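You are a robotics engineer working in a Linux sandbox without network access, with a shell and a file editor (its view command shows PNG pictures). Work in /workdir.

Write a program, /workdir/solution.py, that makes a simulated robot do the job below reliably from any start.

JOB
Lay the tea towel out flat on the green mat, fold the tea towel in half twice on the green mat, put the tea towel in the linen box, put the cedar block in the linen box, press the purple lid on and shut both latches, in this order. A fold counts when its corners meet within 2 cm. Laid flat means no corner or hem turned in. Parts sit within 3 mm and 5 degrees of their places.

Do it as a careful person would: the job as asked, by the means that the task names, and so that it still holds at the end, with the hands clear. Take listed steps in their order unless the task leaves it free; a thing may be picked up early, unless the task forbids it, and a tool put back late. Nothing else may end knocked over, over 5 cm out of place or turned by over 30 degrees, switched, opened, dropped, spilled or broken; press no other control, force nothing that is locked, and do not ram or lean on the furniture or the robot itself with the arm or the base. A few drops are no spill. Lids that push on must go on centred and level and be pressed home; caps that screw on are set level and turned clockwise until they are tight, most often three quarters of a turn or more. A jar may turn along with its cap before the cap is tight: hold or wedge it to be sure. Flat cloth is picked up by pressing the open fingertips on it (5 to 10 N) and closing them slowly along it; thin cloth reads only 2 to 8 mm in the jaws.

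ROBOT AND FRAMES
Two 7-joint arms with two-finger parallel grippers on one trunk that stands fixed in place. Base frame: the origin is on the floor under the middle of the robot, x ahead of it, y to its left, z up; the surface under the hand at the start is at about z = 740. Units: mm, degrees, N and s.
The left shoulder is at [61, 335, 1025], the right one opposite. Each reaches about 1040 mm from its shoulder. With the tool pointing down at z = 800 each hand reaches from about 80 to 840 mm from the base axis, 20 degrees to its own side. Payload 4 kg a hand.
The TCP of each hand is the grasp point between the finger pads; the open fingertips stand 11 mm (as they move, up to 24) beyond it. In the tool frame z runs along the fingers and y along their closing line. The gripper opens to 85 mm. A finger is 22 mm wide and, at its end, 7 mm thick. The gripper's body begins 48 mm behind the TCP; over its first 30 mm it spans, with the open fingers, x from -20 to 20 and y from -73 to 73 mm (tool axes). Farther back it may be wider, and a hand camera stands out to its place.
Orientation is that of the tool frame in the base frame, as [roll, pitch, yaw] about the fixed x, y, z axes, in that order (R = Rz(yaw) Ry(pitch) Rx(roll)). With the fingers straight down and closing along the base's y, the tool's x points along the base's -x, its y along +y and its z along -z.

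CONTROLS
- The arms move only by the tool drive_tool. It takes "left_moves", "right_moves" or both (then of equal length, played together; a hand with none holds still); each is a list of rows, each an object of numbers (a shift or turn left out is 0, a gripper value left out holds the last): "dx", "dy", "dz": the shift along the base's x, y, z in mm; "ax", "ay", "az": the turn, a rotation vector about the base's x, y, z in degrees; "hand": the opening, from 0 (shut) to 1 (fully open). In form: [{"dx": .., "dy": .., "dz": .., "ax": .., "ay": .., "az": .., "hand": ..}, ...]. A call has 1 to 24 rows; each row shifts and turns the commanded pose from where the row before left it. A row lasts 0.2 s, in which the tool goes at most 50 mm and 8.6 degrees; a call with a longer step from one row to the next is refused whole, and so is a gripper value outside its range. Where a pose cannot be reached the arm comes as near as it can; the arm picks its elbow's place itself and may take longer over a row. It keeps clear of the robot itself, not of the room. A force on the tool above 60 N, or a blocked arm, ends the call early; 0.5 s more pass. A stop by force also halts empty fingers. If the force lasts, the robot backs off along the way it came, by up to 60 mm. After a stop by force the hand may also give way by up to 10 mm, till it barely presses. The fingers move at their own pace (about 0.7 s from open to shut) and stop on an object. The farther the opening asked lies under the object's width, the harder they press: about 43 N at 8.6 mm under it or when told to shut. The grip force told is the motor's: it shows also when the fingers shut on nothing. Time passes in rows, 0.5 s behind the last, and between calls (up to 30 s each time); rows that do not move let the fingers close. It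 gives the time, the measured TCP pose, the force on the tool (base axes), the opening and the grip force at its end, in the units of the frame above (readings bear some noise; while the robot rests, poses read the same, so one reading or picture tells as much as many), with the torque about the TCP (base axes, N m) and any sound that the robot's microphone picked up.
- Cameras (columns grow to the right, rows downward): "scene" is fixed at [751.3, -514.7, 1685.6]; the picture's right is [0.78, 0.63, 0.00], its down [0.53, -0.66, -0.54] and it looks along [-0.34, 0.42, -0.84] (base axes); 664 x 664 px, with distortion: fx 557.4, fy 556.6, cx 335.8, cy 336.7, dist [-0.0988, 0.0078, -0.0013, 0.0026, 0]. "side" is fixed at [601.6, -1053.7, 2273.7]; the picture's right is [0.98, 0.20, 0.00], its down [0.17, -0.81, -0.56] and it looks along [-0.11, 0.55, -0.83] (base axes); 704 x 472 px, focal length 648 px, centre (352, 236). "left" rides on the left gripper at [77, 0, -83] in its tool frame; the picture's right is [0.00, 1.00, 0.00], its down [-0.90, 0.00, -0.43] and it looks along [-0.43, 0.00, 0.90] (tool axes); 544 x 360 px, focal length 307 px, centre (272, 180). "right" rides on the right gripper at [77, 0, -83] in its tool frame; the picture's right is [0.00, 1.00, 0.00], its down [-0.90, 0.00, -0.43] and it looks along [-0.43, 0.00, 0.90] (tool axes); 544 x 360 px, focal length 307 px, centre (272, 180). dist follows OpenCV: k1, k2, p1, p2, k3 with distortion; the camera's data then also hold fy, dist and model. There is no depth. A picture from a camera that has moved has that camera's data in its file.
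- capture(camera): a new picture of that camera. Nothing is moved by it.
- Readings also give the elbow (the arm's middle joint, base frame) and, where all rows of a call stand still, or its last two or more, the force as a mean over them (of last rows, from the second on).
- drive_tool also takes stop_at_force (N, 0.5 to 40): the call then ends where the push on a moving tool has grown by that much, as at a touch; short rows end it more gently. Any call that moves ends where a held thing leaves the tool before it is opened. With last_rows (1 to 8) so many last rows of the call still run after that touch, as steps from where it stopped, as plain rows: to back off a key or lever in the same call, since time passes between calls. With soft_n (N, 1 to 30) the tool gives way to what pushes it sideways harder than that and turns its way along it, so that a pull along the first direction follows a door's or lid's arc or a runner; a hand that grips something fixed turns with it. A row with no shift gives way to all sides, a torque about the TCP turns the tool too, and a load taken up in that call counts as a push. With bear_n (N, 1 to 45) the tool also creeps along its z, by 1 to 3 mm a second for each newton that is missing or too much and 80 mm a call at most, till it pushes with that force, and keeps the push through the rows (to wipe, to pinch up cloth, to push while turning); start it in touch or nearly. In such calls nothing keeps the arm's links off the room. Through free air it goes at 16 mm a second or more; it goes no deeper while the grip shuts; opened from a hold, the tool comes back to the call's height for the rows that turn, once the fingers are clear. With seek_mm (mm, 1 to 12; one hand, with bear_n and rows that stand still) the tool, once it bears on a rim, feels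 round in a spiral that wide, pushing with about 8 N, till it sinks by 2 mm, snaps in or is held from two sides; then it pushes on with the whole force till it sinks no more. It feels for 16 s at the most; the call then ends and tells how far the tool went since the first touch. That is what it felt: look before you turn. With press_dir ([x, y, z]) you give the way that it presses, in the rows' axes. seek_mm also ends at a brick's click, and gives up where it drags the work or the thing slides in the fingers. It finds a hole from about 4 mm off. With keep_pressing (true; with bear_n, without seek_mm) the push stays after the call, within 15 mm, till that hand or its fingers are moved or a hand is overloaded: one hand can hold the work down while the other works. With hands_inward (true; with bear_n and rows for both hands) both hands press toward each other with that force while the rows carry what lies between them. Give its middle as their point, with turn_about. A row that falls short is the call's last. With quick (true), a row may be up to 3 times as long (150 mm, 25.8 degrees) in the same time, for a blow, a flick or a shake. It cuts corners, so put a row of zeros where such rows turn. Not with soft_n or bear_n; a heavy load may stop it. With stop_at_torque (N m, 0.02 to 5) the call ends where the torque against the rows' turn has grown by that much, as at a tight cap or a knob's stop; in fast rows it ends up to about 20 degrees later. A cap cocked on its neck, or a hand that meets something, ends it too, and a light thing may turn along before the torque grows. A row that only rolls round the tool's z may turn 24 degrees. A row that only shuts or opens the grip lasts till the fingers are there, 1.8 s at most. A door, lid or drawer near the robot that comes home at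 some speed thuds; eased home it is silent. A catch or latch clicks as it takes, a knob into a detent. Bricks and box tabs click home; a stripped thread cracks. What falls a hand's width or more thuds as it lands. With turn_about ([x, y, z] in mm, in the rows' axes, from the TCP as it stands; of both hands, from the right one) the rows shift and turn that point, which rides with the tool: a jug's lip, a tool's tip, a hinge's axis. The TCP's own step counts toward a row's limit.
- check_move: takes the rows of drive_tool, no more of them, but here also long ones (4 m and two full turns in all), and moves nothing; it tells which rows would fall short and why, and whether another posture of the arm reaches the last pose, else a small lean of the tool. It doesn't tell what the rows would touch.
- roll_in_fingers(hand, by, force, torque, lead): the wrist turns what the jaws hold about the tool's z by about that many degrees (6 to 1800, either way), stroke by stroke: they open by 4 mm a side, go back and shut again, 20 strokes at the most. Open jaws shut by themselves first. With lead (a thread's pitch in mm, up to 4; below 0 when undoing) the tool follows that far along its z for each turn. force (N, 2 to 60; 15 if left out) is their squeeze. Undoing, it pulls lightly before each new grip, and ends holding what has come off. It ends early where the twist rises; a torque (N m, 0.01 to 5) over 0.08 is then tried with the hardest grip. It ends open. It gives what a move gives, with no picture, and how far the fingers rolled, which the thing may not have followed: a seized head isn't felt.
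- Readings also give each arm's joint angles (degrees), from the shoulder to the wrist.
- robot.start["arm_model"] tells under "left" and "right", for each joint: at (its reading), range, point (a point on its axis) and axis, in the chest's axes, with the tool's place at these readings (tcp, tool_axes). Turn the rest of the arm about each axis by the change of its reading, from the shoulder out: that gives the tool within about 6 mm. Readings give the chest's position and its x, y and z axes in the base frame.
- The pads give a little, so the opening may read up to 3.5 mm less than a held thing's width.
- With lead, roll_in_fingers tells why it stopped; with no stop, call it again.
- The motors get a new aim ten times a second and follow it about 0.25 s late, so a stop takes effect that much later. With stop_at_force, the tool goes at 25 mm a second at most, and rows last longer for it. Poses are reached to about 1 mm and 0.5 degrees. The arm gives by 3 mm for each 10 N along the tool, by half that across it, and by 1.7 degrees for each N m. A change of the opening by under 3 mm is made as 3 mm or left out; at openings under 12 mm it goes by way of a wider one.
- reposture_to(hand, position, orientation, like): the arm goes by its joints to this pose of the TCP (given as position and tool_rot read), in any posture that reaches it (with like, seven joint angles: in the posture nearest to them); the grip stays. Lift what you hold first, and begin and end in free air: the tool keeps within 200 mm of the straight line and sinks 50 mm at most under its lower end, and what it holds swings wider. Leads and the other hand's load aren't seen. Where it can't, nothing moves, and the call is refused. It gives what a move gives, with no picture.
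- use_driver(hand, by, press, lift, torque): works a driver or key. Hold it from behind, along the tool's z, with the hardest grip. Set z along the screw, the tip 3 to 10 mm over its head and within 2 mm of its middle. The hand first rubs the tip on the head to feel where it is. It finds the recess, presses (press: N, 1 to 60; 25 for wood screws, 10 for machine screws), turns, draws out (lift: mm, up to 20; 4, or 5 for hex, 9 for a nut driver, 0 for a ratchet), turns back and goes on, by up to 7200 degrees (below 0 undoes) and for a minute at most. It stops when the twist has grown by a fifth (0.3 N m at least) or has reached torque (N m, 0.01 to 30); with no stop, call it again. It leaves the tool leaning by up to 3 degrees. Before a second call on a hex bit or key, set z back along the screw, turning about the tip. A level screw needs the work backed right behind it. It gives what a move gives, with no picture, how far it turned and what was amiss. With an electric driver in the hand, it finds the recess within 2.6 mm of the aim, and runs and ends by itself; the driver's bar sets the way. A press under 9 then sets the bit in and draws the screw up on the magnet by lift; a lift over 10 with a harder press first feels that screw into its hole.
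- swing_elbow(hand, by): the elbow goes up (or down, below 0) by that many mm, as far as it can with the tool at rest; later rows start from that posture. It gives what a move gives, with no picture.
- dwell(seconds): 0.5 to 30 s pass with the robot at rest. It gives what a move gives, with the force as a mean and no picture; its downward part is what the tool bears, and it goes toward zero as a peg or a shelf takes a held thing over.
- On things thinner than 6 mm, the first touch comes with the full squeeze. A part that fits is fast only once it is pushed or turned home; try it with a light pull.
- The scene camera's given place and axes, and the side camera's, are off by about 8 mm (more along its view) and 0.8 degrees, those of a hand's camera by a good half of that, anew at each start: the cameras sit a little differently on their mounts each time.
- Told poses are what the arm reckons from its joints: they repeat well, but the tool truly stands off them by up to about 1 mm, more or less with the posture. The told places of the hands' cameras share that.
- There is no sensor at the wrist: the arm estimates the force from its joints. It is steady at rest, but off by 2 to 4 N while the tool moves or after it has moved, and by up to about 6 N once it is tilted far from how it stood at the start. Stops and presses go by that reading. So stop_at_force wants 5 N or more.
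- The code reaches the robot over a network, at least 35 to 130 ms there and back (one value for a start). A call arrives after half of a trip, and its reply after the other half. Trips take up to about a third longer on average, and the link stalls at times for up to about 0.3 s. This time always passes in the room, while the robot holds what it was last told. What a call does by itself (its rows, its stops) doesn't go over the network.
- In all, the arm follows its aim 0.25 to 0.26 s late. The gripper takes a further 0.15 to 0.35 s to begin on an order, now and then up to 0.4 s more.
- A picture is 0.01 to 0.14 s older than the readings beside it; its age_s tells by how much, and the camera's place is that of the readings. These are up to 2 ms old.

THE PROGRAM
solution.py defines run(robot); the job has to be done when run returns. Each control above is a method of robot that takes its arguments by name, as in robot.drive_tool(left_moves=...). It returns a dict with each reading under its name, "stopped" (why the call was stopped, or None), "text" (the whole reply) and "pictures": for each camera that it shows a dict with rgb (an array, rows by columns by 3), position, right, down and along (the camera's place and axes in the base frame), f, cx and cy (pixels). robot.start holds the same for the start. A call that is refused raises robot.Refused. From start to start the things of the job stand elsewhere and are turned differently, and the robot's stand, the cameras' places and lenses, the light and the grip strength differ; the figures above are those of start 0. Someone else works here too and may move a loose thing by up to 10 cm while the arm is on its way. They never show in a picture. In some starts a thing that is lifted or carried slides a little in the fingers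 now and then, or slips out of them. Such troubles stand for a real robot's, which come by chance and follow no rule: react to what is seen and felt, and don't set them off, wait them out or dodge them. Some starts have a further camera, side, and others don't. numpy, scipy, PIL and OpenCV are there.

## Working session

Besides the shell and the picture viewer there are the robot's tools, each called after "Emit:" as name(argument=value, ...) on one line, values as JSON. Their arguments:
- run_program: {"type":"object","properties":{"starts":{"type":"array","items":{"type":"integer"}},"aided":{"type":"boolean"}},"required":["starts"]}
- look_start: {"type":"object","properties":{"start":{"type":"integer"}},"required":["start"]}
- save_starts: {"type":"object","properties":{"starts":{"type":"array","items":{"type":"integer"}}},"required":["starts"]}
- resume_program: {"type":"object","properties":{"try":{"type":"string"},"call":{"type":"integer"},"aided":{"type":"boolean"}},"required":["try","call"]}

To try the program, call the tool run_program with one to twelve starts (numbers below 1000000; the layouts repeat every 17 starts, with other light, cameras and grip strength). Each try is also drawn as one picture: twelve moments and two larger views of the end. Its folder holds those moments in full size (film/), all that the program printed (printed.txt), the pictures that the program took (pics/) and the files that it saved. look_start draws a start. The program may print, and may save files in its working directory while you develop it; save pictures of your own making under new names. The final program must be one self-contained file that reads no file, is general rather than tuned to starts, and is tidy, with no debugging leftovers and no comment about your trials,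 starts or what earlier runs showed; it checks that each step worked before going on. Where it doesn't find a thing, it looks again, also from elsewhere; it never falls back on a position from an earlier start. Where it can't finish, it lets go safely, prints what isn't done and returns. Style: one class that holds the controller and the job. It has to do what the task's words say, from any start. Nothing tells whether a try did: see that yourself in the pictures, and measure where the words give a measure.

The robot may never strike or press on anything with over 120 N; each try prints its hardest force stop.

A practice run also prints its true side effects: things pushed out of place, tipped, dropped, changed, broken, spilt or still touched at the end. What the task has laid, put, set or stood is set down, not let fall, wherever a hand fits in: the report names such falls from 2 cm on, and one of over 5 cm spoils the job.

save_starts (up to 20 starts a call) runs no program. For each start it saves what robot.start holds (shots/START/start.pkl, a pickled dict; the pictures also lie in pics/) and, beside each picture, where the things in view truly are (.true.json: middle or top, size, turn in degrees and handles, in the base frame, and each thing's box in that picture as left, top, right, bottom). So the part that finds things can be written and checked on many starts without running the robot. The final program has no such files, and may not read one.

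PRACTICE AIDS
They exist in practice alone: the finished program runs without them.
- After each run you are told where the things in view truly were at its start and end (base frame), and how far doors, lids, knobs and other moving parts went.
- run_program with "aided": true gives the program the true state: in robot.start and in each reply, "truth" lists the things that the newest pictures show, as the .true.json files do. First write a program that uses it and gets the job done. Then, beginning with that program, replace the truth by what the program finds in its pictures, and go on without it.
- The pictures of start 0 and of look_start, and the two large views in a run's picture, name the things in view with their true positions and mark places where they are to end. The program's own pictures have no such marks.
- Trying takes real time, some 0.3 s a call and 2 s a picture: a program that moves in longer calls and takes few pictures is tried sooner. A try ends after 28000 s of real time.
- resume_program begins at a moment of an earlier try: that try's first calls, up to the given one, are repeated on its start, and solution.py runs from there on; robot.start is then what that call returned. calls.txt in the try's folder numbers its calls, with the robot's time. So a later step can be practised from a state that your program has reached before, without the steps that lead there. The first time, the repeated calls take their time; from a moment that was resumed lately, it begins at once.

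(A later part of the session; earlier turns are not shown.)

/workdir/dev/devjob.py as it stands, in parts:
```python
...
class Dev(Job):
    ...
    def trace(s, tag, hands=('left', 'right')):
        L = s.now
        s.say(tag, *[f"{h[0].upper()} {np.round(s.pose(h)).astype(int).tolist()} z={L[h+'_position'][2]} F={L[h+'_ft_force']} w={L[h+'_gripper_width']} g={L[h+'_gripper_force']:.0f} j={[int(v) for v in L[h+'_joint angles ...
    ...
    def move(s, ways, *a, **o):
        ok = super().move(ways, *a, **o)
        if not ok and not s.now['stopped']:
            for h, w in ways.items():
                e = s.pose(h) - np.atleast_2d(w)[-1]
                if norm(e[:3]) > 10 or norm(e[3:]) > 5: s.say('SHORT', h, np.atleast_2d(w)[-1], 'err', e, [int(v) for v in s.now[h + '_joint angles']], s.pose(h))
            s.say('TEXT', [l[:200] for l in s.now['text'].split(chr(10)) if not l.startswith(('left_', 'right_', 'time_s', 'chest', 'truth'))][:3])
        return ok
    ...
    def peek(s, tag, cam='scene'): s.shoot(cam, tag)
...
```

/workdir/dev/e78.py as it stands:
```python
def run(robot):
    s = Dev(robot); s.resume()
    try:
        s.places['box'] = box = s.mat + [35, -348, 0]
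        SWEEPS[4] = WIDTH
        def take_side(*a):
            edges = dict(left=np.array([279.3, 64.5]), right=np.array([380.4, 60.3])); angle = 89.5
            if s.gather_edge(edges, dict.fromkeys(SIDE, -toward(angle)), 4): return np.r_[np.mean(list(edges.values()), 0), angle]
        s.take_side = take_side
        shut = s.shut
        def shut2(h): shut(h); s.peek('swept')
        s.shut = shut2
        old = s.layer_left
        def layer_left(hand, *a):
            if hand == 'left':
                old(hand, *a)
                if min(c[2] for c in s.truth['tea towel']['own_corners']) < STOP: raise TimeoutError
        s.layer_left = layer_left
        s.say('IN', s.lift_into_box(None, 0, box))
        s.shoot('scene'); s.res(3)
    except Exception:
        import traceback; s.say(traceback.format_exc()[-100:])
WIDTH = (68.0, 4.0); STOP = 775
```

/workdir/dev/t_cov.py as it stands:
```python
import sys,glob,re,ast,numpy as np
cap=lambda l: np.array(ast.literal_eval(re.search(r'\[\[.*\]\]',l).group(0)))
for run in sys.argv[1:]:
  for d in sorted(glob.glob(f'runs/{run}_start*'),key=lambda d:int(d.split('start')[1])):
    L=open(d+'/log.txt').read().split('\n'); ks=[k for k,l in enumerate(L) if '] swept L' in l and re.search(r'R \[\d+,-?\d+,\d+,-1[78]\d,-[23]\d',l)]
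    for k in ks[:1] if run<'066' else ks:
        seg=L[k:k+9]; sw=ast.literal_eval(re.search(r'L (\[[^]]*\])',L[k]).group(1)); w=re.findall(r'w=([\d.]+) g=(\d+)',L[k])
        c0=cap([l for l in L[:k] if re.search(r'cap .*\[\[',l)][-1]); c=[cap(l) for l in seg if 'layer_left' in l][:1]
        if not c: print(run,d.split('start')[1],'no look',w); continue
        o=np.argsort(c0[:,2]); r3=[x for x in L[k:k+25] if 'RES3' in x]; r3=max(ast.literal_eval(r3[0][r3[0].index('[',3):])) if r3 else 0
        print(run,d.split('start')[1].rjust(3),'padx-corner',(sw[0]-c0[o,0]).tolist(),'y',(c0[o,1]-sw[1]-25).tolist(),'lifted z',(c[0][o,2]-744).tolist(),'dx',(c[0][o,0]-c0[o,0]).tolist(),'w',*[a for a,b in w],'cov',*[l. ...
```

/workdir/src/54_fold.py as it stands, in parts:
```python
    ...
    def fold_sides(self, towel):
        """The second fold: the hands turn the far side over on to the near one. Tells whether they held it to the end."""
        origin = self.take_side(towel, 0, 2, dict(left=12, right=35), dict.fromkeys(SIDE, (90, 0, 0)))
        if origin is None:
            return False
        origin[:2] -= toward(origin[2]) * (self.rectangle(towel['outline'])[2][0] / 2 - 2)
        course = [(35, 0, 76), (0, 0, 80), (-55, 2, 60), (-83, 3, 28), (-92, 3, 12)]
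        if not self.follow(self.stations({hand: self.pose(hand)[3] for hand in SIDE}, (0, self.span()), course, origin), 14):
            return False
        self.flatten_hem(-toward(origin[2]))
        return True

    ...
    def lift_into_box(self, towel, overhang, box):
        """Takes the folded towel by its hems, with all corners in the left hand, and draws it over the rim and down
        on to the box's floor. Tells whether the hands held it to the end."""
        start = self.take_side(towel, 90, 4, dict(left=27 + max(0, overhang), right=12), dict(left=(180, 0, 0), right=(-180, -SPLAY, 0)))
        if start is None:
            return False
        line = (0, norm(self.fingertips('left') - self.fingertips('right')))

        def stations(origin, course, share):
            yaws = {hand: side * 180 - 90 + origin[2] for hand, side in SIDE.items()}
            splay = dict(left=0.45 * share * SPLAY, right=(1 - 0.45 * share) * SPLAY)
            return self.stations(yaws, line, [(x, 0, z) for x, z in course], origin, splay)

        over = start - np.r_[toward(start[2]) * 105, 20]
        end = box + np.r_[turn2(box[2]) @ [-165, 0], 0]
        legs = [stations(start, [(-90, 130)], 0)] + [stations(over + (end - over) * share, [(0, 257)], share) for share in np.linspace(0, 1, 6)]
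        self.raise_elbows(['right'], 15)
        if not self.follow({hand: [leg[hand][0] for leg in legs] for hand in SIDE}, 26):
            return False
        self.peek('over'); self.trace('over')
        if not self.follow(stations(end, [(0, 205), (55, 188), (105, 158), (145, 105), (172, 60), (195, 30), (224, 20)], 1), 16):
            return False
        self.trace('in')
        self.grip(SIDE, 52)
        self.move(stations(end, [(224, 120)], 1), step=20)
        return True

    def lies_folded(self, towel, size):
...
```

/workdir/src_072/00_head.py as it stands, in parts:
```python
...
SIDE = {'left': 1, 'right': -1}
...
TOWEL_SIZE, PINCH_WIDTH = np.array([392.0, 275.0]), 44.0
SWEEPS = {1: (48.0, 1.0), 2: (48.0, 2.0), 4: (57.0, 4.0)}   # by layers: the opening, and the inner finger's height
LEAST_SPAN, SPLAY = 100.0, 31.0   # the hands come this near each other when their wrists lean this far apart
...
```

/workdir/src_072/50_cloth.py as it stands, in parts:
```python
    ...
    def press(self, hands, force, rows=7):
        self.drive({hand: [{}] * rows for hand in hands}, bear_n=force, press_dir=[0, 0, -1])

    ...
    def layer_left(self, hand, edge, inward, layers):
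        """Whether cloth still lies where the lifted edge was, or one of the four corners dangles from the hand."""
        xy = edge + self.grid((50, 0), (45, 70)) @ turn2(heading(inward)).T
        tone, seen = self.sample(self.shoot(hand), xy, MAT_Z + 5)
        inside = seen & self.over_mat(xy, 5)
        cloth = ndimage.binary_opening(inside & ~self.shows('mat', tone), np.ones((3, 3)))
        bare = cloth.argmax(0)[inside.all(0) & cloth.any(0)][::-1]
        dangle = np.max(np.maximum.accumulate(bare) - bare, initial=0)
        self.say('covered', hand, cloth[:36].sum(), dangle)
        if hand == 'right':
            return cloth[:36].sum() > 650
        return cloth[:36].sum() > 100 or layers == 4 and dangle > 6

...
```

```bash
cd /workdir && cat dev/t_f3.py; python3 dev/t_f3.py 077 | cut -c1-260; python3 dev/t_cov.py 077 | cut -c1-220
```

```text
import sys,glob,re,ast,numpy as np
rows=[]
for run in sys.argv[1:]:
  for d in sorted(glob.glob(f'runs/{run}_start*'),key=lambda d:int(d.split('start')[1])):
    L=open(d+'/log.txt').read().split('\n')
    for k,l in enumerate(L):
        if 'STEP F2 True' in l:
            a=max(j for j in range(k) if 'CHECK [28' in L[j] or 'CHECK [27' in L[j])
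            cap=lambda l: np.array(ast.literal_eval(re.search(r'\[\[.*\]\]',l).group(0)))
            c0=cap([l for l in L[:a] if 'look_at_mat' in l][-1]); sp=[l for l in L[a:k] if 'sprung' in l]; c2=cap([l for l in L[k:] if 'look_at_mat' in l][0])
            sw=[l for l in L[a:k] if 'swept' in l][-1]; w=re.findall(r'w=([\d.]+) g=(\d+)',sw)
            P=np.array(ast.literal_eval(re.search(r'L (\[.*?\])',sw).group(1)))
            ll=[l for l in L[a:k] if 'layer_left' in l][-2]; c1=cap(ll); n=int(re.search(r'cap (\d+)',ll).group(1))
            far=np.argsort(-c0[:,0])[:2]; near=np.argsort(c0[:,0])[:2]; far=far[np.argsort(c0[far,2])]
            ref=c2[near].mean(0)
            f=lambda c,ref:' '.join('(%3d,%3d,%3d)'%(*(c[i]-ref),) for i in far)
            ref[2]=744
            s=cap(sp[-1])
            rows.append((max(s[far,0]-ref[0]),' '.join([d.split('/')[1][:3],d.split('start')[1].rjust(3),'c%-3d'%n,''.join(map(str,far)),'bef',' '.join('(%3d,%2d)'%(c0[i,0]-P[0],c0[i,2]-744) for i in far),'held',f(c1,np.array([P[0]-32+2,P[1],802])),'spr',f(s,ref),'end',f(c2,ref),*[a for a,b in w],'=>',str(int(np.linalg.norm(c2[:,None]-c2,axis=2).max()))])))
for r in sorted(rows): print(r[1].replace('( ','(').replace(', ',','))
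077 138 c30  32 bef (29,4) (35,6) held (-9, 8, 0) (-10, 7, 0) spr ( 0, 2,16) ( 2,-9,17) end (-7, 6, 6) (-2, 0, 7) 4.8 4.4 => 11
077 134 c33  23 bef (35,0) (15,20) held (-8, 7,-3) (-6, 6,26) spr ( 4,-2, 9) (-2, 3, 3) end ( 3, 0, 7) (-4, 2, 2) 3.6 6.0 => 9
077 131 c30  23 bef (37,5) (34,6) held (-7, 5, 4) (-6, 8, 3) spr ( 5,-3,13) ( 2, 2,16) end (-1,-2, 7) (-5, 4, 6) 4.8 3.2 => 9
077 139 c30  23 bef (37,3) (26,18) held (-9, 1, 4) (-7, 1,30) spr ( 9,-9, 9) (-2,-1, 7) end ( 2,-4, 6) (-3,-1, 5) 3.9 4.5 => 7
077 140 c39  23 bef (36,5) (31,7) held (-7, 5, 0) (-6,10, 1) spr (12, 1,19) ( 5, 7,21) end (-1, 2, 8) (-5, 6, 7) 6.9 9.7 => 12
077 136 c46  01 bef (36,0) (29,7) held (-9, 7,-5) (-8,10, 0) spr (13,11,22) (-3,16,12) end (-4,12,10) (-4,14, 5) 7.6 6.8 => 25
077 142 c30  23 bef (34,5) (27,9) held (-7, 6,-5) (-5,11,13) spr (16,-4,21) ( 2, 6, 5) end ( 1,-2, 7) ( 3, 5, 6) 12.4 7.6 => 8
077 141 c40  23 bef (36,0) (32,7) held (-13, 7,-5) (-10, 5,27) spr (17,-2,24) (-1,-3,10) end (14, 1, 9) ( 0,-2, 8) 5.3 7.6 => 18
077 137 c30  23 bef (36,6) (32,6) held (-11, 9, 4) (-10, 8, 3) spr (22, 3,15) ( 7,-6,22) end ( 5, 0,21) (-1, 0,15) 6.8 6.4 => 20
077 135 c29  23 bef (38,0) (34,1) held (-10, 5,-4) (-7, 5,26) spr (26, 0,23) ( 2,-1,13) end (-3, 0, 8) (-1,-1, 6) 8.4 8.0 => 10
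077 133 c43  23 bef (35,0) (31,2) held (-7, 8, 4) (-4, 8,35) spr (33, 1,25) ( 9, 0,18) end ( 5, 3, 9) ( 0, 1,11) 6.0 10.4 => 11
077 132 c30  23 bef (36,0) (28,3) held (-12, 7,-3) (-9, 7,31) spr (36, 0, 7) ( 4, 0,11) end (27,-1,10) ( 2, 0, 9) 3.0 5.9 => 29
077 131 padx-corner [24, 26, 30, 26] y [16, 16, 20, 14] lifted z [52, 57, 66, 71] dx [-3, -5, 1, -3] w 8.4 7.2 cov 12 88 box 0
077 132 padx-corner [25, 29, 25, 0] y [17, 16, 17, 15] lifted z [51, 57, 69, 99] dx [1, 1, 1, -9] w 7.8 8.5 cov 1 88 box 24
077 133 padx-corner [26, 25, 20, 25] y [13, 16, 18, 16] lifted z [16, 75, 76, 73] dx [50, 13, 1, 1] w 5.6 6.8 cov 59 87 box 0
077 134 padx-corner [24, 25, 29, 21] y [15, 14, 17, 15] lifted z [2, 56, 61, 64] dx [32, -1, -2, -6] w 7.9 2.9 cov 33 65 box 0
077 135 padx-corner [19, 24, 23, 25] y [17, 16, 15, 17] lifted z [58, 65, 78, 83] dx [-1, -5, -3, -2] w 8.4 8.7 cov 1 85 box 15
077 136 padx-corner [26, 9, 22, 22] y [12, -3, 19, 17] lifted z [59, 68, 66, 70] dx [-1, -2, -1, 0] w 8.8 7.2 cov 10 88 box 0
077 137 padx-corner [23, 25, 25, 19] y [18, 18, 18, 18] lifted z [59, 66, 80, 104] dx [4, 5, 2, 8] w 10.4 6.8 cov 3 88 box 25
077 138 padx-corner [20, 19, 27, 22] y [13, 15, 20, 14] lifted z [42, 56, 66, 71] dx [6, -5, -4, -2] w 6.8 7.1 cov 7 83 box 0
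077 139 padx-corner [19, 22, 24, 18] y [18, 20, 18, 15] lifted z [57, 63, 70, 75] dx [0, -1, 0, -1] w 9.2 7.6 cov 2 88 box 21
077 140 padx-corner [22, 28, 30, 26] y [11, 13, 18, 14] lifted z [15, 59, 67, 74] dx [33, 4, 4, 5] w 9.9 6.4 cov 51 84 box 0
077 141 padx-corner [27, 24, 26, 11] y [16, 20, 16, 19] lifted z [54, 57, 64, 65] dx [0, -2, -1, -4] w 9.6 6.9 cov 2 88 box 11
077 142 padx-corner [22, 24, 20, 22] y [9, 10, 15, 7] lifted z [49, 58, 65, 92] dx [-10, -8, -7, -13] w 9.6 1.9 cov 7 73 box 0
```

```bash
cd /workdir && for s in 132 135 137 139 141; do echo $s; grep -E "RES2|RES3|look_at|over|STEP IN" runs/077_start$s/log.txt | grep -E "cap|RES" | tail -7 | cut -c1-200; done; echo; grep -E "RES3|cap" runs/080*/log.txt | cut -c1-200; cat src/70_pack.py
```

```text
132
[276s 981r] cap 35 left look_at_mat [[251,59,747],[255,60,744],[280,58,754],[255,60,753]] 0.3 765.0
[276s 982r] RES2 [5.1, 25.1, 7.3, 27.0, 29.8]
[281s 991r] cap 36 right look_at [[251,59,747],[255,60,744],[280,58,754],[255,60,753]] 0.3 765.0
[304s 1118r] cap 41 scene over [[264,-293,998],[263,-299,992],[262,-305,1044],[263,-296,1011]] 0.1 1044.0
[320s 1204r] cap 42 right look_at [[528,-295,745],[532,-303,744],[529,-309,764],[539,-304,751]] 0.3 764.0
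[321s 1206r] cap 43 right look_at [[528,-295,745],[532,-303,744],[529,-309,764],[539,-304,751]] 0.3 764.0
[321s 1206r] RES3 [9.0, 17.1, 15.4, 21.1, 23.6]
135
[240s 806r] cap 34 left look_at_mat [[303,67,745],[308,68,744],[302,68,752],[304,66,750]] 0.3 759.0
[240s 807r] RES2 [5.2, 3.5, 5.2, 10.0, 10.0]
[246s 816r] cap 35 right look_at [[303,67,745],[308,68,744],[302,68,752],[304,66,750]] 0.3 759.0
[271s 955r] cap 40 scene over [[313,-243,998],[314,-251,993],[313,-240,1015],[316,-241,1008]] 0.1 1031.0
[289s 1053r] cap 41 right look_at [[578,-239,745],[582,-244,744],[586,-246,756],[585,-243,756]] 0.3 762.0
[290s 1056r] cap 42 right look_at [[578,-239,745],[582,-244,744],[586,-246,756],[585,-243,756]] 0.3 762.0
[290s 1056r] RES3 [6.5, 3.2, 13.6, 12.8, 15.3]
137
[246s 805r] cap 35 left look_at_mat [[305,71,746],[307,71,745],[311,71,765],[305,71,759]] 0.3 768.0
[246s 805r] RES2 [2.2, 8.5, 13.0, 20.4, 20.4]
[252s 818r] cap 36 right look_at [[305,71,746],[307,71,745],[311,71,765],[305,71,759]] 0.3 768.0
[279s 976r] cap 41 scene over [[311,-250,1002],[311,-254,996],[309,-256,1042],[310,-246,1015]] 0.1 1042.0
[295s 1057r] cap 42 right look_at [[568,-251,746],[568,-250,744],[582,-268,755],[583,-252,749]] 0.3 769.0
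[296s 1060r] cap 43 right look_at [[568,-251,746],[568,-250,744],[582,-268,755],[583,-252,749]] 0.3 769.0
[296s 1060r] RES3 [2.2, 17.1, 15.3, 25.3, 25.3]
139
[263s 900r] cap 35 left look_at_mat [[254,61,747],[257,59,744],[258,56,750],[252,59,749]] 0.3 758.0
[263s 900r] RES2 [4.7, 6.8, 3.5, 6.8, 7.1]
[269s 909r] cap 36 right look_at [[254,61,747],[257,59,744],[258,56,750],[252,59,749]] 0.3 758.0
[296s 1056r] cap 41 scene over [[264,-297,998],[264,-302,992],[263,-298,1009],[263,-295,1004]] 0.1 1028.0
[311s 1141r] cap 42 right look_at [[511,-296,746],[502,-306,744],[522,-304,750],[514,-300,744]] 0.2 774.0
[312s 1144r] cap 43 right look_at [[511,-296,746],[502,-306,744],[522,-304,750],[514,-300,744]] 0.2 774.0
[312s 1144r] RES3 [13.6, 10.8, 5.4, 21.0, 21.0]
141
[362s 1136r] cap 45 left look_at_mat [[351,72,745],[348,68,744],[364,71,753],[349,68,752]] 0.3 763.0
[362s 1137r] RES2 [5.1, 15.3, 8.3, 18.6, 18.6]
[368s 1144r] cap 46 right look_at [[351,72,745],[348,68,744],[364,71,753],[349,68,752]] 0.3 763.0
[390s 1257r] cap 51 scene over [[363,-246,998],[361,-245,994],[363,-255,1008],[363,-244,1004]] 0.1 1035.0
[406s 1326r] cap 52 right look_at [[628,-240,745],[627,-246,744],[630,-250,748],[629,-240,747]] 0.3 760.0
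[408s 1328r] cap 53 right look_at [[628,-240,745],[627,-246,744],[630,-250,748],[629,-240,747]] 0.3 760.0
[408s 1328r] RES3 [6.2, 10.1, 2.2, 6.4, 10.6]

[299s 55r] cap 1 scene swept [[258,12,751],[260,13,744],[260,13,771],[256,12,757]] 0.2 778.0
[301s 72r] cap 2 left layer_left [[254,-28,803],[257,-27,796],[260,-22,830],[252,-25,812]] 0.2 833.0
[309s 124r] cap 3 scene over [[261,-298,999],[262,-300,992],[262,-298,1028],[264,-293,1008]] 0.1 1032.0
[318s 186r] cap 4 scene run [[518,-295,745],[521,-298,744],[529,-299,754],[532,-293,744]] 0.3 762.0
[318s 186r] RES3 [4.4, 12.0, 14.2, 12.8, 14.8]
    # ---------------------------------------------------------------- the block

    def find_box(self):
        return self.find('box', self.see_box, 370, 90)

    def plan_block(self, block, box):
        """The hand, its poses for taking the block and for setting it down, and the width that it grips.
        Both poses lean alike, across the closing line, so the block comes down as flat as it lay."""
        for slope, hand in itertools.product(range(0, 42, 3), SIDE):
            for turn, width in ((0, BLOCK_SIZE[1]), (180, BLOCK_SIZE[1]), (90, BLOCK_SIZE[0]), (270, BLOCK_SIZE[0])):
                height = 3 + 11 * math.sin(math.radians(slope))
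                poses = [self.at_tip(hand, np.r_[xy, z + height], way + 180, toward(way) * slope, width) for xy, z, way in
                         ((block[:2], TABLE_Z, block[2] + turn), (box[:2], TABLE_Z + 4, self.bearing(hand, box)))]
                if abs(self.winding(hand, block, poses[0][3])) < 100 and all(
                        self.reaches(hand, pose[:3] + [0, 0, dz], pose[4:]) for pose in poses for dz in (0, 110)):
                    return hand, *poses, width
        raise Unfinished('the block is out of reach')

    def take_block(self, box):
        """Picks the block up; returns the plan for it, or None if it is not in the hand."""
        block = self.find('block', self.see_block, 330)
        for _ in range(3):
            hand, take, put, width = self.plan_block(block, box)
            self.go({hand: shifted(take, dz=110)}, opening={hand: width + 32})
            self.travel({hand: self.backed(take, 45)})
            seen = self.see_block(self.shoot(hand), block, 70)
            if seen is None:
                return None
            moved, block = norm(seen[:2] - block[:2]) + abs(wrap(seen[2] - block[2], 180)) / 2, seen
            if moved < 8:
                break
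        self.move({hand: take}, step=20)
        self.grip([hand], 0)
        self.lift([hand], 25, step=20)
        self.trace('block', [hand])
        if abs(self.opening(hand) - width + 2) < 6:
            return hand, put, width
        self.let_go(hand, width + 32)
        return None

    @staticmethod
    def backed(pose, distance):
        """The pose drawn back along the fingers."""
        return shifted(pose, *(-distance * tool_axes(pose[3], pose[4:])[:, 2]))

    def let_go(self, hand, width):
        """Sets down what the hand holds, opens the hand and lifts it clear."""
        if self.opening(hand) > 1:
            self.lift([hand], TABLE_Z + 20 - self.pose(hand)[2], step=5, stop_at_force=6)
        self.grip([hand], width)
        self.travel({hand: self.level(hand)})

    def block_in_box(self, box):
        picture = self.look_at(self.nearer_hand(box), box, 370, SIDE[self.nearer_hand(box)] * 90)
        return any(patch['area'] > 700 and np.all(np.abs((patch['middle'] - box[:2]) @ turn2(box[2])) < (115, 85))
                   for patch in self.patches(picture, 'cedar', TABLE_Z + 30, box))

    def pack_block(self):
        for _ in range(5):
            box = self.find_box()
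            plan = self.take_block(box)
            if plan is None:
                continue
            hand, put, width = plan
            if self.go({hand: shifted(put, dz=110)}, loaded=True) and self.opening(hand) > width / 2:
                self.move({hand: shifted(put, dz=45)}, step=25)
                self.let_go(hand, width + 14)
            if self.block_in_box(box):
                return
        raise Unfinished('the cedar block is not in the box')
```

```bash
cd /workdir; cat dev/t_z.py
```

```text
import sys,re; sys.path.insert(0,'/workdir/dev')
from off import *
# zoom: t_z.py RUN size ncols start:caps
run=sys.argv[1]; size=int(sys.argv[2]); n=int(sys.argv[3]); ims=[]
for a in sys.argv[4:]:
  s,caps=a.split(':'); s=int(s); r=glob.glob(f'runs/{run}_start{s}')[0]; j=job(s)
  for i in map(int,caps.split(',')):
    c=pickle.load(open(f'{r}/c{i:03d}.pkl','rb')); p=dev(j,c); T=tr(c,'tea towel'); H=size*3//4
    if c['tag']=='look_at_mat':
        mid=np.array(T['centre'][:2]); half=105 if T['lies_open']<.4 else 160
        xy=j.grid(mid,(half,half*4/3),half*2/H); im=draw(j,p,None,748,None,xy).copy()
        for k,q in enumerate(T['own_corners'] if T else []):
            u=((np.array(q[:2])-xy[0,0])/(half*2/H))[::-1].astype(int); cv2.circle(im,tuple(map(int,u)),2,(255,0,0),-1); cv2.putText(im,str(k),(int(u[0])+3,int(u[1])),0,.35,(255,255,0),1)
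    elif c['cam'] in ('scene','side'):
        u,v=project(c,[np.add(T['centre'],[0,0,10])])[0].astype(int); b=np.pad(c['rgb'],((200,200),(200,200),(0,0))); im=b[v+200-54:v+200+54,u+200-72:u+200+72]
    else: im=c['rgb'][:,32:512]
    im=cv2.resize(im,(size,H),interpolation=cv2.INTER_AREA if im.shape[1]>size else cv2.INTER_CUBIC)
    im=np.clip(im*(220/max(1,np.percentile(im,92))),0,255).astype(np.uint8); cv2.putText(im,f"{s}:{i} {c['tag']}",(3,14),0,.45,(255,255,0),1); ims.append(im)
ims+=[ims[0]*0]*(-len(ims)%n)
save('v/a.png',sheet(ims,n))
```

```bash
cd /workdir && python3 dev/t_z.py 077 420 3 132:42 135:41 137:42 139:41 141:52 && cat runs/080*/log.txt | cut -c1-330
```

```text
[291s 0r] resumed 077_start134:41
[296s 19r] pressed L [279,34,761,180,0,-3] z=760.8 F=[-1.4,2.5,10.4] w=70.3 g=3 j=[47,36,-6,123,5,18,-57] R [388,33,763,-180,-31,-2] z=763.4 F=[-1.1,-1.1,9.7] w=69.6 g=2 j=[45,62,16,67,-29,82,-21] 
[299s 55r] cap 1 scene swept [[258,12,751],[260,13,744],[260,13,771],[256,12,757]] 0.2 778.0
[299s 55r] swept L [281,8,770,180,0,-5] z=769.6 F=[1.0,8.0,17.8] w=12.0 g=21 j=[47,36,-7,120,4,19,-57] R [393,5,770,-180,-31,-4] z=769.9 F=[1.3,4.3,9.4] w=8.4 g=16 j=[44,61,17,69,-27,83,-20] 
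[301s 72r] cap 2 left layer_left [[254,-28,803],[257,-27,796],[260,-22,830],[252,-25,812]] 0.2 833.0
[301s 72r] covered left 0 7
[302s 81r] ELBOW right [42.9, 53.6, 18.7, 74.7, -24.1, 85.7, -19.4] [312.9, -103.0, 1272.7] [37.8, 53.0, 8.6, 74.2, -17.7, 83.9, -24.7] [329.1, -128.0, 1276.9] None
[309s 124r] cap 3 scene over [[261,-298,999],[262,-300,992],[262,-298,1028],[264,-293,1008]] 0.1 1032.0
[309s 124r] over L [258,-314,1023,90,0,-14] z=1023.0 F=[-1.4,-1.2,-1.3] w=7.9 g=12 j=[60,45,-27,47,16,76,9] R [260,-426,1023,-270,0,17] z=1022.8 F=[-0.9,4.6,2.2] w=7.2 g=13 j=[-2,-3,39,116,-10,78,-45] 
[315s 171r] in L [482,-313,787,90,1,-16] z=787.1 F=[-1.6,-3.0,-1.2] w=7.9 g=12 j=[46,72,-25,34,17,62,31] R [484,-426,787,-270,0,17] z=787.4 F=[0.6,1.2,1.7] w=7.2 g=13 j=[-4,44,29,103,-44,55,-29] 
[318s 184r] IN True
[318s 186r] cap 4 scene run [[518,-295,745],[521,-298,744],[529,-299,754],[532,-293,744]] 0.3 762.0
[318s 186r] RES3 [4.4, 12.0, 14.2, 12.8, 14.8]
```

View /workdir/v/a.png

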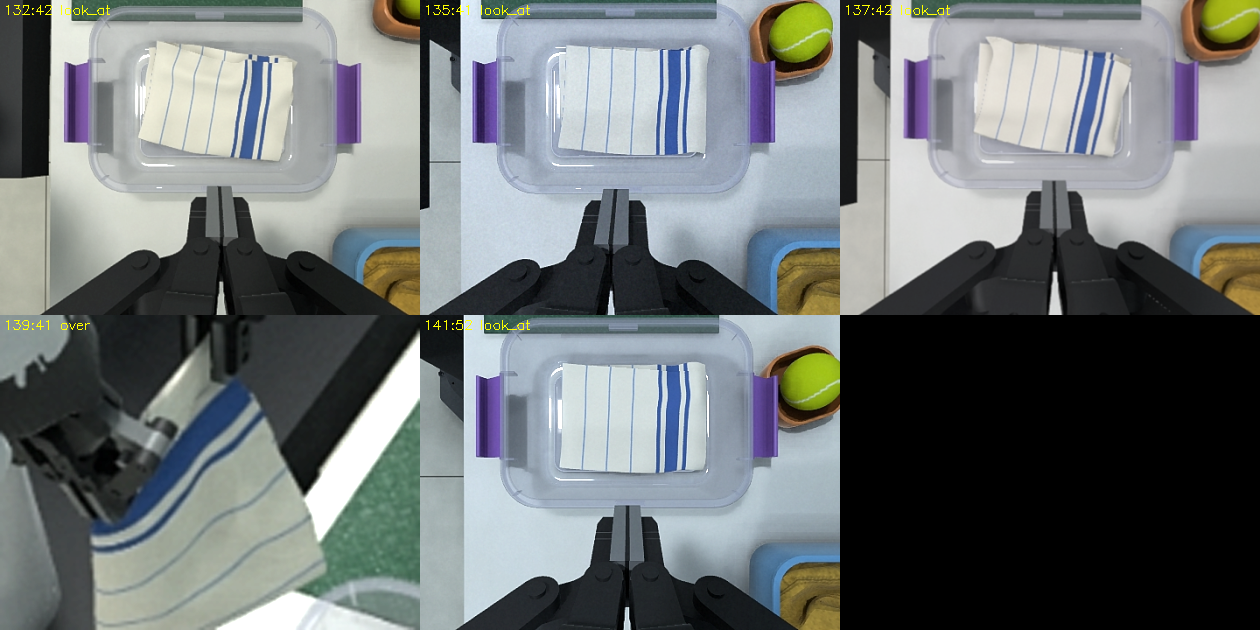

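```bash
cd /workdir && cp -r src src_077 && python3 - <<'E'
import re
def sub(f,a,b):
    s=open(f).read(); assert s.count(a)==1,(f,a); open(f,'w').write(s.replace(a,b))
sub('src/00_head.py','4: (57.0, 4.0)','4: (67.0, 4.0)')
sub('src/54_fold.py','(-55, 2, 60), (-83, 3, 28), (-92, 3, 12)','(-55, 0, 60), (-83, 0, 28), (-92, 0, 12)')
sub('src/50_cloth.py','dangle > 6','dangle > 18')
sub('src/54_fold.py','''        self.move(stations(end, [(224, 120)], 1), step=20)
        return True
''','''        self.peek('released')
        self.move(stations(end, [(224, 45), (192, 45), (192, 8)], 1), step=14)
        self.press(SIDE, 5, 3)
        self.peek('patted'); self.trace('patted')
        self.move(stations(end, [(192, 120)], 1), step=20)
        return True
''')
E
sed -i 's/WIDTH = (68.0, 4.0)/WIDTH = (67.0, 4.0)/' dev/e78.py; ./mk.sh e78
```

```text
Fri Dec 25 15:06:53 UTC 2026
```

Emit:
resume_program(try="077_start134", call=155, aided=true)

```text
start 134: the program ran to its end; ended at 324 s after 20 calls; force stops 0; side effects: none; picture: runs/081_start134/film.png
truly, at the start (base frame, mm): tea towel middle [728.0, -29.0, 763.0], its own corners [[778.0, 82.0, 741.0], [676.0, -26.0, 741.0], [721.0, -145.0, 741.0], [842.0, -6.0, 741.0]], 25% lying open; green mat top [390.0, -20.0, 743.0], turned -90.0 degrees; linen box top [425.0, -368.0, 744.0], turned -180.0 degrees; cedar block middle [693.0, 212.0, 749.0], turned -49.0 degrees; linen box lid middle [390.0, 338.0, 749.0], turned -180.0 degrees; linen box middle [425.0, -368.0, 775.0], turned -180.0 degrees; linen box right latch middle [262.0, -368.0, 784.0], turned to 118.0 degrees (shut 0.0, open 120.0); linen box left latch middle [589.0, -368.0, 784.0], turned to 118.0 degrees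 (shut 0.0, open 120.0); tennis ball middle [685.0, -281.0, 778.0], turned 82.0 degrees
truly, at the end (base frame, mm): tea towel middle [435.0, -359.0, 748.0], its own corners [[520.0, -294.0, 745.0], [522.0, -298.0, 744.0], [532.0, -299.0, 749.0], [531.0, -294.0, 744.0]], 27% lying open; green mat top [390.0, -20.0, 743.0], turned -90.0 degrees; linen box top [425.0, -368.0, 744.0], turned -180.0 degrees; cedar block middle [693.0, 212.0, 749.0], turned -49.0 degrees; linen box lid middle [390.0, 338.0, 749.0], turned -180.0 degrees; linen box middle [425.0, -368.0, 775.0], turned -180.0 degrees; linen box left latch middle [589.0, -368.0, 784.0], turned to 118.3 degrees (shut 0.0, open 120.0); linen box right latch middle [262.0, -368.0, 784.0], turned to 118.3 degrees (shut 0.0, open 120.0); tennis ball middle [685.0, -281.0, 778.0], turned 82.0 degrees; ball dish middle [685.0, -281.0, 755.0], turned -98.0 degrees; yellow t-shirt middle [725.0, -634.0, 776.0], its own corners (two of the hem, then the upper outer ends) [[656.0, -636.0, 745.0], [713.0, -634.0, 745.0], [753.0, -731.0, 745.0], [665.0, -556.0, 750.0]], the middle of its top edge [832.0, -649.0, 746.0], 21% lying open; wash basket middle [730.0, -645.0, 777.0], turned -90.0 degrees
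truly, parts that move: linen box right latch turns from 0 (shut) to 120 (open) degrees: 118 at the start, 118 to 118.3 on the way, 118.3 at the end; linen box left latch turns from 0 (shut) to 120 (open) degrees: 118 at the start, 118 to 118.3 on the way, 118.3 at the end
```

```bash
cd /workdir; cat runs/081*/log.txt | cut -c1-300 | tail -9; python3 dev/t_z.py 081 420 3 134:4,5,6
```

```text
[310s 141r] cap 3 scene over [[262,-299,999],[262,-301,993],[262,-293,1016],[262,-294,1009]] 0.1 1033.0
[310s 141r] over L [259,-312,1023,90,0,-14] z=1023.3 F=[-1.8,-0.9,-1.5] w=7.6 g=14 j=[60,45,-27,47,16,76,9] R [259,-425,1023,-270,-1,17] z=1023.1 F=[-0.1,3.8,1.4] w=7.2 g=15 j=[-1,-3,40,116,-10,78,-45] 
[317s 193r] in L [482,-312,786,90,1,-16] z=785.6 F=[-2.1,0.7,-1.4] w=7.6 g=15 j=[46,71,-25,35,17,61,31] R [484,-427,787,-270,0,17] z=786.7 F=[-0.2,1.7,3.1] w=7.2 g=16 j=[-4,44,29,103,-44,54,-29] 
[319s 207r] cap 4 scene released [[507,-296,766],[520,-300,744],[507,-298,781],[505,-295,773]] 0.2 781.0
[322s 224r] cap 5 scene patted [[520,-295,746],[522,-299,744],[532,-300,749],[531,-295,744]] 0.3 765.0
[322s 224r] patted L [452,-312,769,90,0,-14] z=769.4 F=[-0.9,1.2,4.2] w=52.4 g=0 j=[47,71,-26,39,20,60,27] R [451,-426,771,-270,0,17] z=771.1 F=[-0.3,-0.3,0.8] w=52.0 g=0 j=[-6,43,28,109,-46,50,-23] 
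[324s 230r] IN True
[324s 232r] cap 6 scene run [[520,-294,745],[522,-298,744],[532,-299,749],[531,-294,744]] 0.3 763.0
[324s 232r] RES3 [4.6, 7.1, 11.0, 11.2, 13.6]
```

View /workdir/v/a.png

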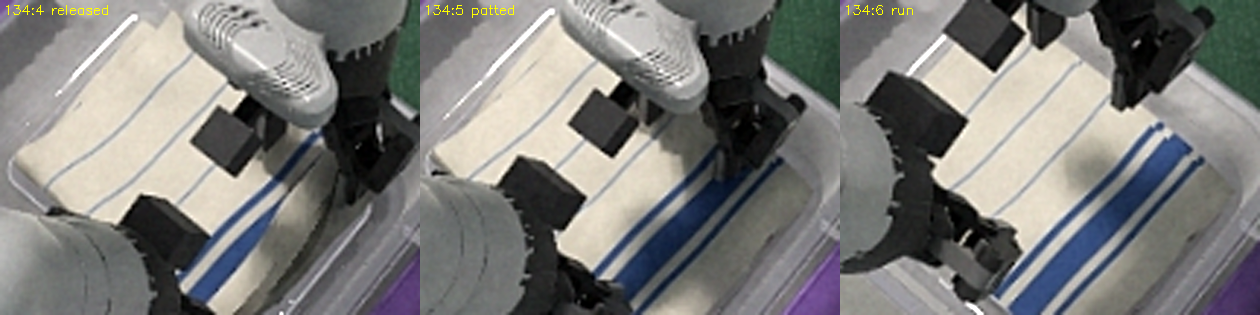

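```bash
cd /workdir && sed -i 's/(224, 45), (192, 45), (192, 8)/(224, 48), (207, 48), (207, 6)/; s/\[(192, 120)\]/[(207, 120)]/' src/54_fold.py && sed -i "s/self.peek('released')/self.peek('released')/" src/54_fold.py && ./mk.sh e78
```

```text
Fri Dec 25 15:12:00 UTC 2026
```

Emit:
resume_program(try="077_start134", call=155, aided=true)

```text
start 134: the program ran to its end; ended at 323 s after 20 calls; force stops 0; side effects: none; picture: runs/082_start134/film.png
truly, at the start (base frame, mm): tea towel middle [728.0, -29.0, 763.0], its own corners [[778.0, 82.0, 741.0], [676.0, -26.0, 741.0], [721.0, -145.0, 741.0], [842.0, -6.0, 741.0]], 25% lying open; green mat top [390.0, -20.0, 743.0], turned -90.0 degrees; linen box top [425.0, -368.0, 744.0], turned -180.0 degrees; cedar block middle [693.0, 212.0, 749.0], turned -49.0 degrees; linen box lid middle [390.0, 338.0, 749.0], turned -180.0 degrees; linen box middle [425.0, -368.0, 775.0], turned -180.0 degrees; linen box right latch middle [262.0, -368.0, 784.0], turned to 118.0 degrees (shut 0.0, open 120.0); linen box left latch middle [589.0, -368.0, 784.0], turned to 118.0 degrees (shut 0.0, open 120.0); tennis ball middle [685.0, -281.0, 778.0], turned 82.0 degrees
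truly, at the end (base frame, mm): tea towel middle [436.0, -357.0, 748.0], its own corners [[521.0, -294.0, 746.0], [522.0, -294.0, 744.0], [533.0, -298.0, 751.0], [530.0, -292.0, 744.0]], 27% lying open; green mat top [390.0, -20.0, 743.0], turned -90.0 degrees; linen box top [425.0, -368.0, 744.0], turned -180.0 degrees; cedar block middle [693.0, 212.0, 749.0], turned -49.0 degrees; linen box lid middle [390.0, 338.0, 749.0], turned -180.0 degrees; linen box middle [425.0, -368.0, 775.0], turned -180.0 degrees; linen box left latch middle [589.0, -368.0, 784.0], turned to 118.3 degrees (shut 0.0, open 120.0); linen box right latch middle [262.0, -368.0, 784.0], turned to 118.3 degrees (shut 0.0, open 120.0); tennis ball middle [685.0, -281.0, 778.0], turned 82.0 degrees; ball dish middle [685.0, -281.0, 755.0], turned -98.0 degrees; yellow t-shirt middle [725.0, -634.0, 776.0], its own corners (two of the hem, then the upper outer ends) [[656.0, -636.0, 745.0], [713.0, -634.0, 745.0], [753.0, -731.0, 745.0], [665.0, -556.0, 750.0]], the middle of its top edge [832.0, -649.0, 746.0], 21% lying open; wash basket middle [730.0, -645.0, 777.0], turned -90.0 degrees
truly, parts that move: linen box right latch turns from 0 (shut) to 120 (open) degrees: 118 at the start, 118 to 118.3 on the way, 118.3 at the end; linen box left latch turns from 0 (shut) to 120 (open) degrees: 118 at the start, 118 to 118.3 on the way, 118.3 at the end
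```

```bash
cd /workdir; cat runs/082*/log.txt | cut -c1-300 | tail -6; grep -h -A3 "STEP IN True" runs/069*/log.txt runs/07[012]*/log.txt | grep cap | cut -c1-140 | awk 'NR%2==1' | head -30
```

```text
[317s 151r] cap 4 scene released [[508,-296,764],[520,-297,744],[507,-294,778],[505,-290,770]] 0.2 781.0
[321s 168r] cap 5 scene patted [[521,-295,748],[523,-295,744],[533,-299,751],[531,-292,744]] 0.3 764.0
[321s 169r] patted L [467,-314,769,90,0,-14] z=769.1 F=[-1.7,1.8,3.4] w=52.8 g=1 j=[47,72,-25,36,17,61,29] R [466,-425,770,-270,0,17] z=770.0 F=[1.1,0.0,2.4] w=52.8 g=0 j=[-6,44,27,107,-46,50,-25] 
[323s 173r] IN True
[323s 175r] cap 6 scene run [[521,-294,746],[522,-294,744],[533,-298,751],[530,-292,744]] 0.3 762.0
[323s 175r] RES3 [2.2, 9.7, 9.4, 13.6, 13.6]
[433s 1050r] cap 56 right look_at [[521,-302,746],[520,-305,744],[531,-307,751],[533,-302,744]] 0.3 763.0
[389s 974r] cap 45 right look_at [[522,-295,751],[523,-304,752],[528,-306,745],[531,-310,745]] 0.3 771.0
[315s 948r] cap 40 right look_at [[579,-255,745],[580,-262,744],[577,-260,750],[578,-250,747]] 0.3 761.0
[374s 956r] cap 48 right look_at [[579,-262,744],[572,-303,747],[578,-265,749],[583,-257,747]] 0.3 770.0
[271s 803r] cap 39 right look_at [[537,-303,745],[536,-311,744],[534,-311,749],[534,-297,752]] 0.2 772.0
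[306s 958r] cap 39 right look_at [[531,-263,745],[528,-273,744],[528,-267,752],[529,-260,751]] 0.2 767.0
[335s 818r] cap 43 right look_at [[512,-297,746],[513,-299,744],[528,-304,759],[524,-294,748]] 0.2 770.0
[317s 939r] cap 39 right look_at [[531,-323,746],[531,-328,744],[526,-319,750],[528,-313,744]] 0.2 766.0
[314s 861r] cap 39 right look_at [[584,-309,745],[584,-316,744],[580,-306,748],[581,-300,745]] 0.3 779.0
[321s 1010r] cap 40 right look_at [[511,-308,759],[529,-317,747],[520,-311,757],[520,-306,753]] 0.3 768.0
[279s 927r] cap 40 right look_at [[577,-248,745],[579,-253,744],[577,-251,749],[577,-243,747]] 0.3 761.0
[294s 929r] cap 40 right look_at [[531,-242,745],[532,-249,744],[530,-256,751],[527,-238,747]] 0.3 776.0
[422s 1282r] cap 50 right look_at [[619,-286,744],[625,-300,751],[628,-312,744],[633,-318,745]] 0.3 763.0
[424s 1242r] cap 51 right look_at [[631,-243,745],[631,-252,744],[630,-252,750],[629,-240,746]] 0.3 766.0
[346s 1000r] cap 44 right look_at [[526,-294,745],[529,-301,744],[528,-300,751],[529,-292,749]] 0.3 760.0
[302s 910r] cap 40 right look_at [[580,-294,745],[578,-298,744],[579,-298,749],[580,-291,747]] 0.3 773.0
[320s 967r] cap 41 right look_at [[520,-304,746],[520,-308,744],[527,-309,747],[527,-302,745]] 0.3 766.0
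[348s 1089r] cap 41 right look_at [[527,-296,746],[531,-305,744],[529,-303,750],[529,-296,748]] 0.3 761.0
[452s 1303r] cap 57 right look_at [[530,-268,744],[515,-291,757],[530,-262,760],[532,-246,751]] 0.3 771.0
[319s 981r] cap 41 right look_at [[626,-300,745],[636,-307,744],[626,-302,752],[628,-295,749]] 0.3 764.0
[308s 968r] cap 39 right look_at [[572,-243,746],[575,-245,744],[577,-253,753],[578,-245,750]] 0.3 768.0
[328s 1089r] cap 39 right look_at [[515,-303,746],[516,-305,744],[526,-304,750],[525,-298,745]] 0.3 761.0
[383s 1206r] cap 50 right look_at [[621,-261,746],[622,-261,744],[632,-263,751],[632,-255,745]] 0.3 763.0
[308s 1023r] cap 39 right look_at [[526,-314,745],[527,-319,744],[515,-310,754],[531,-313,745]] 0.3 768.0
[606s 1935r] cap 73 right look_at [[523,-306,744],[511,-311,744],[513,-301,757],[518,-299,751]] 0.2 777.0
[704s 2267r] cap 74 right look_at [[530,-310,748],[526,-302,745],[523,-305,745],[524,-312,744]] 0.2 767.0
```

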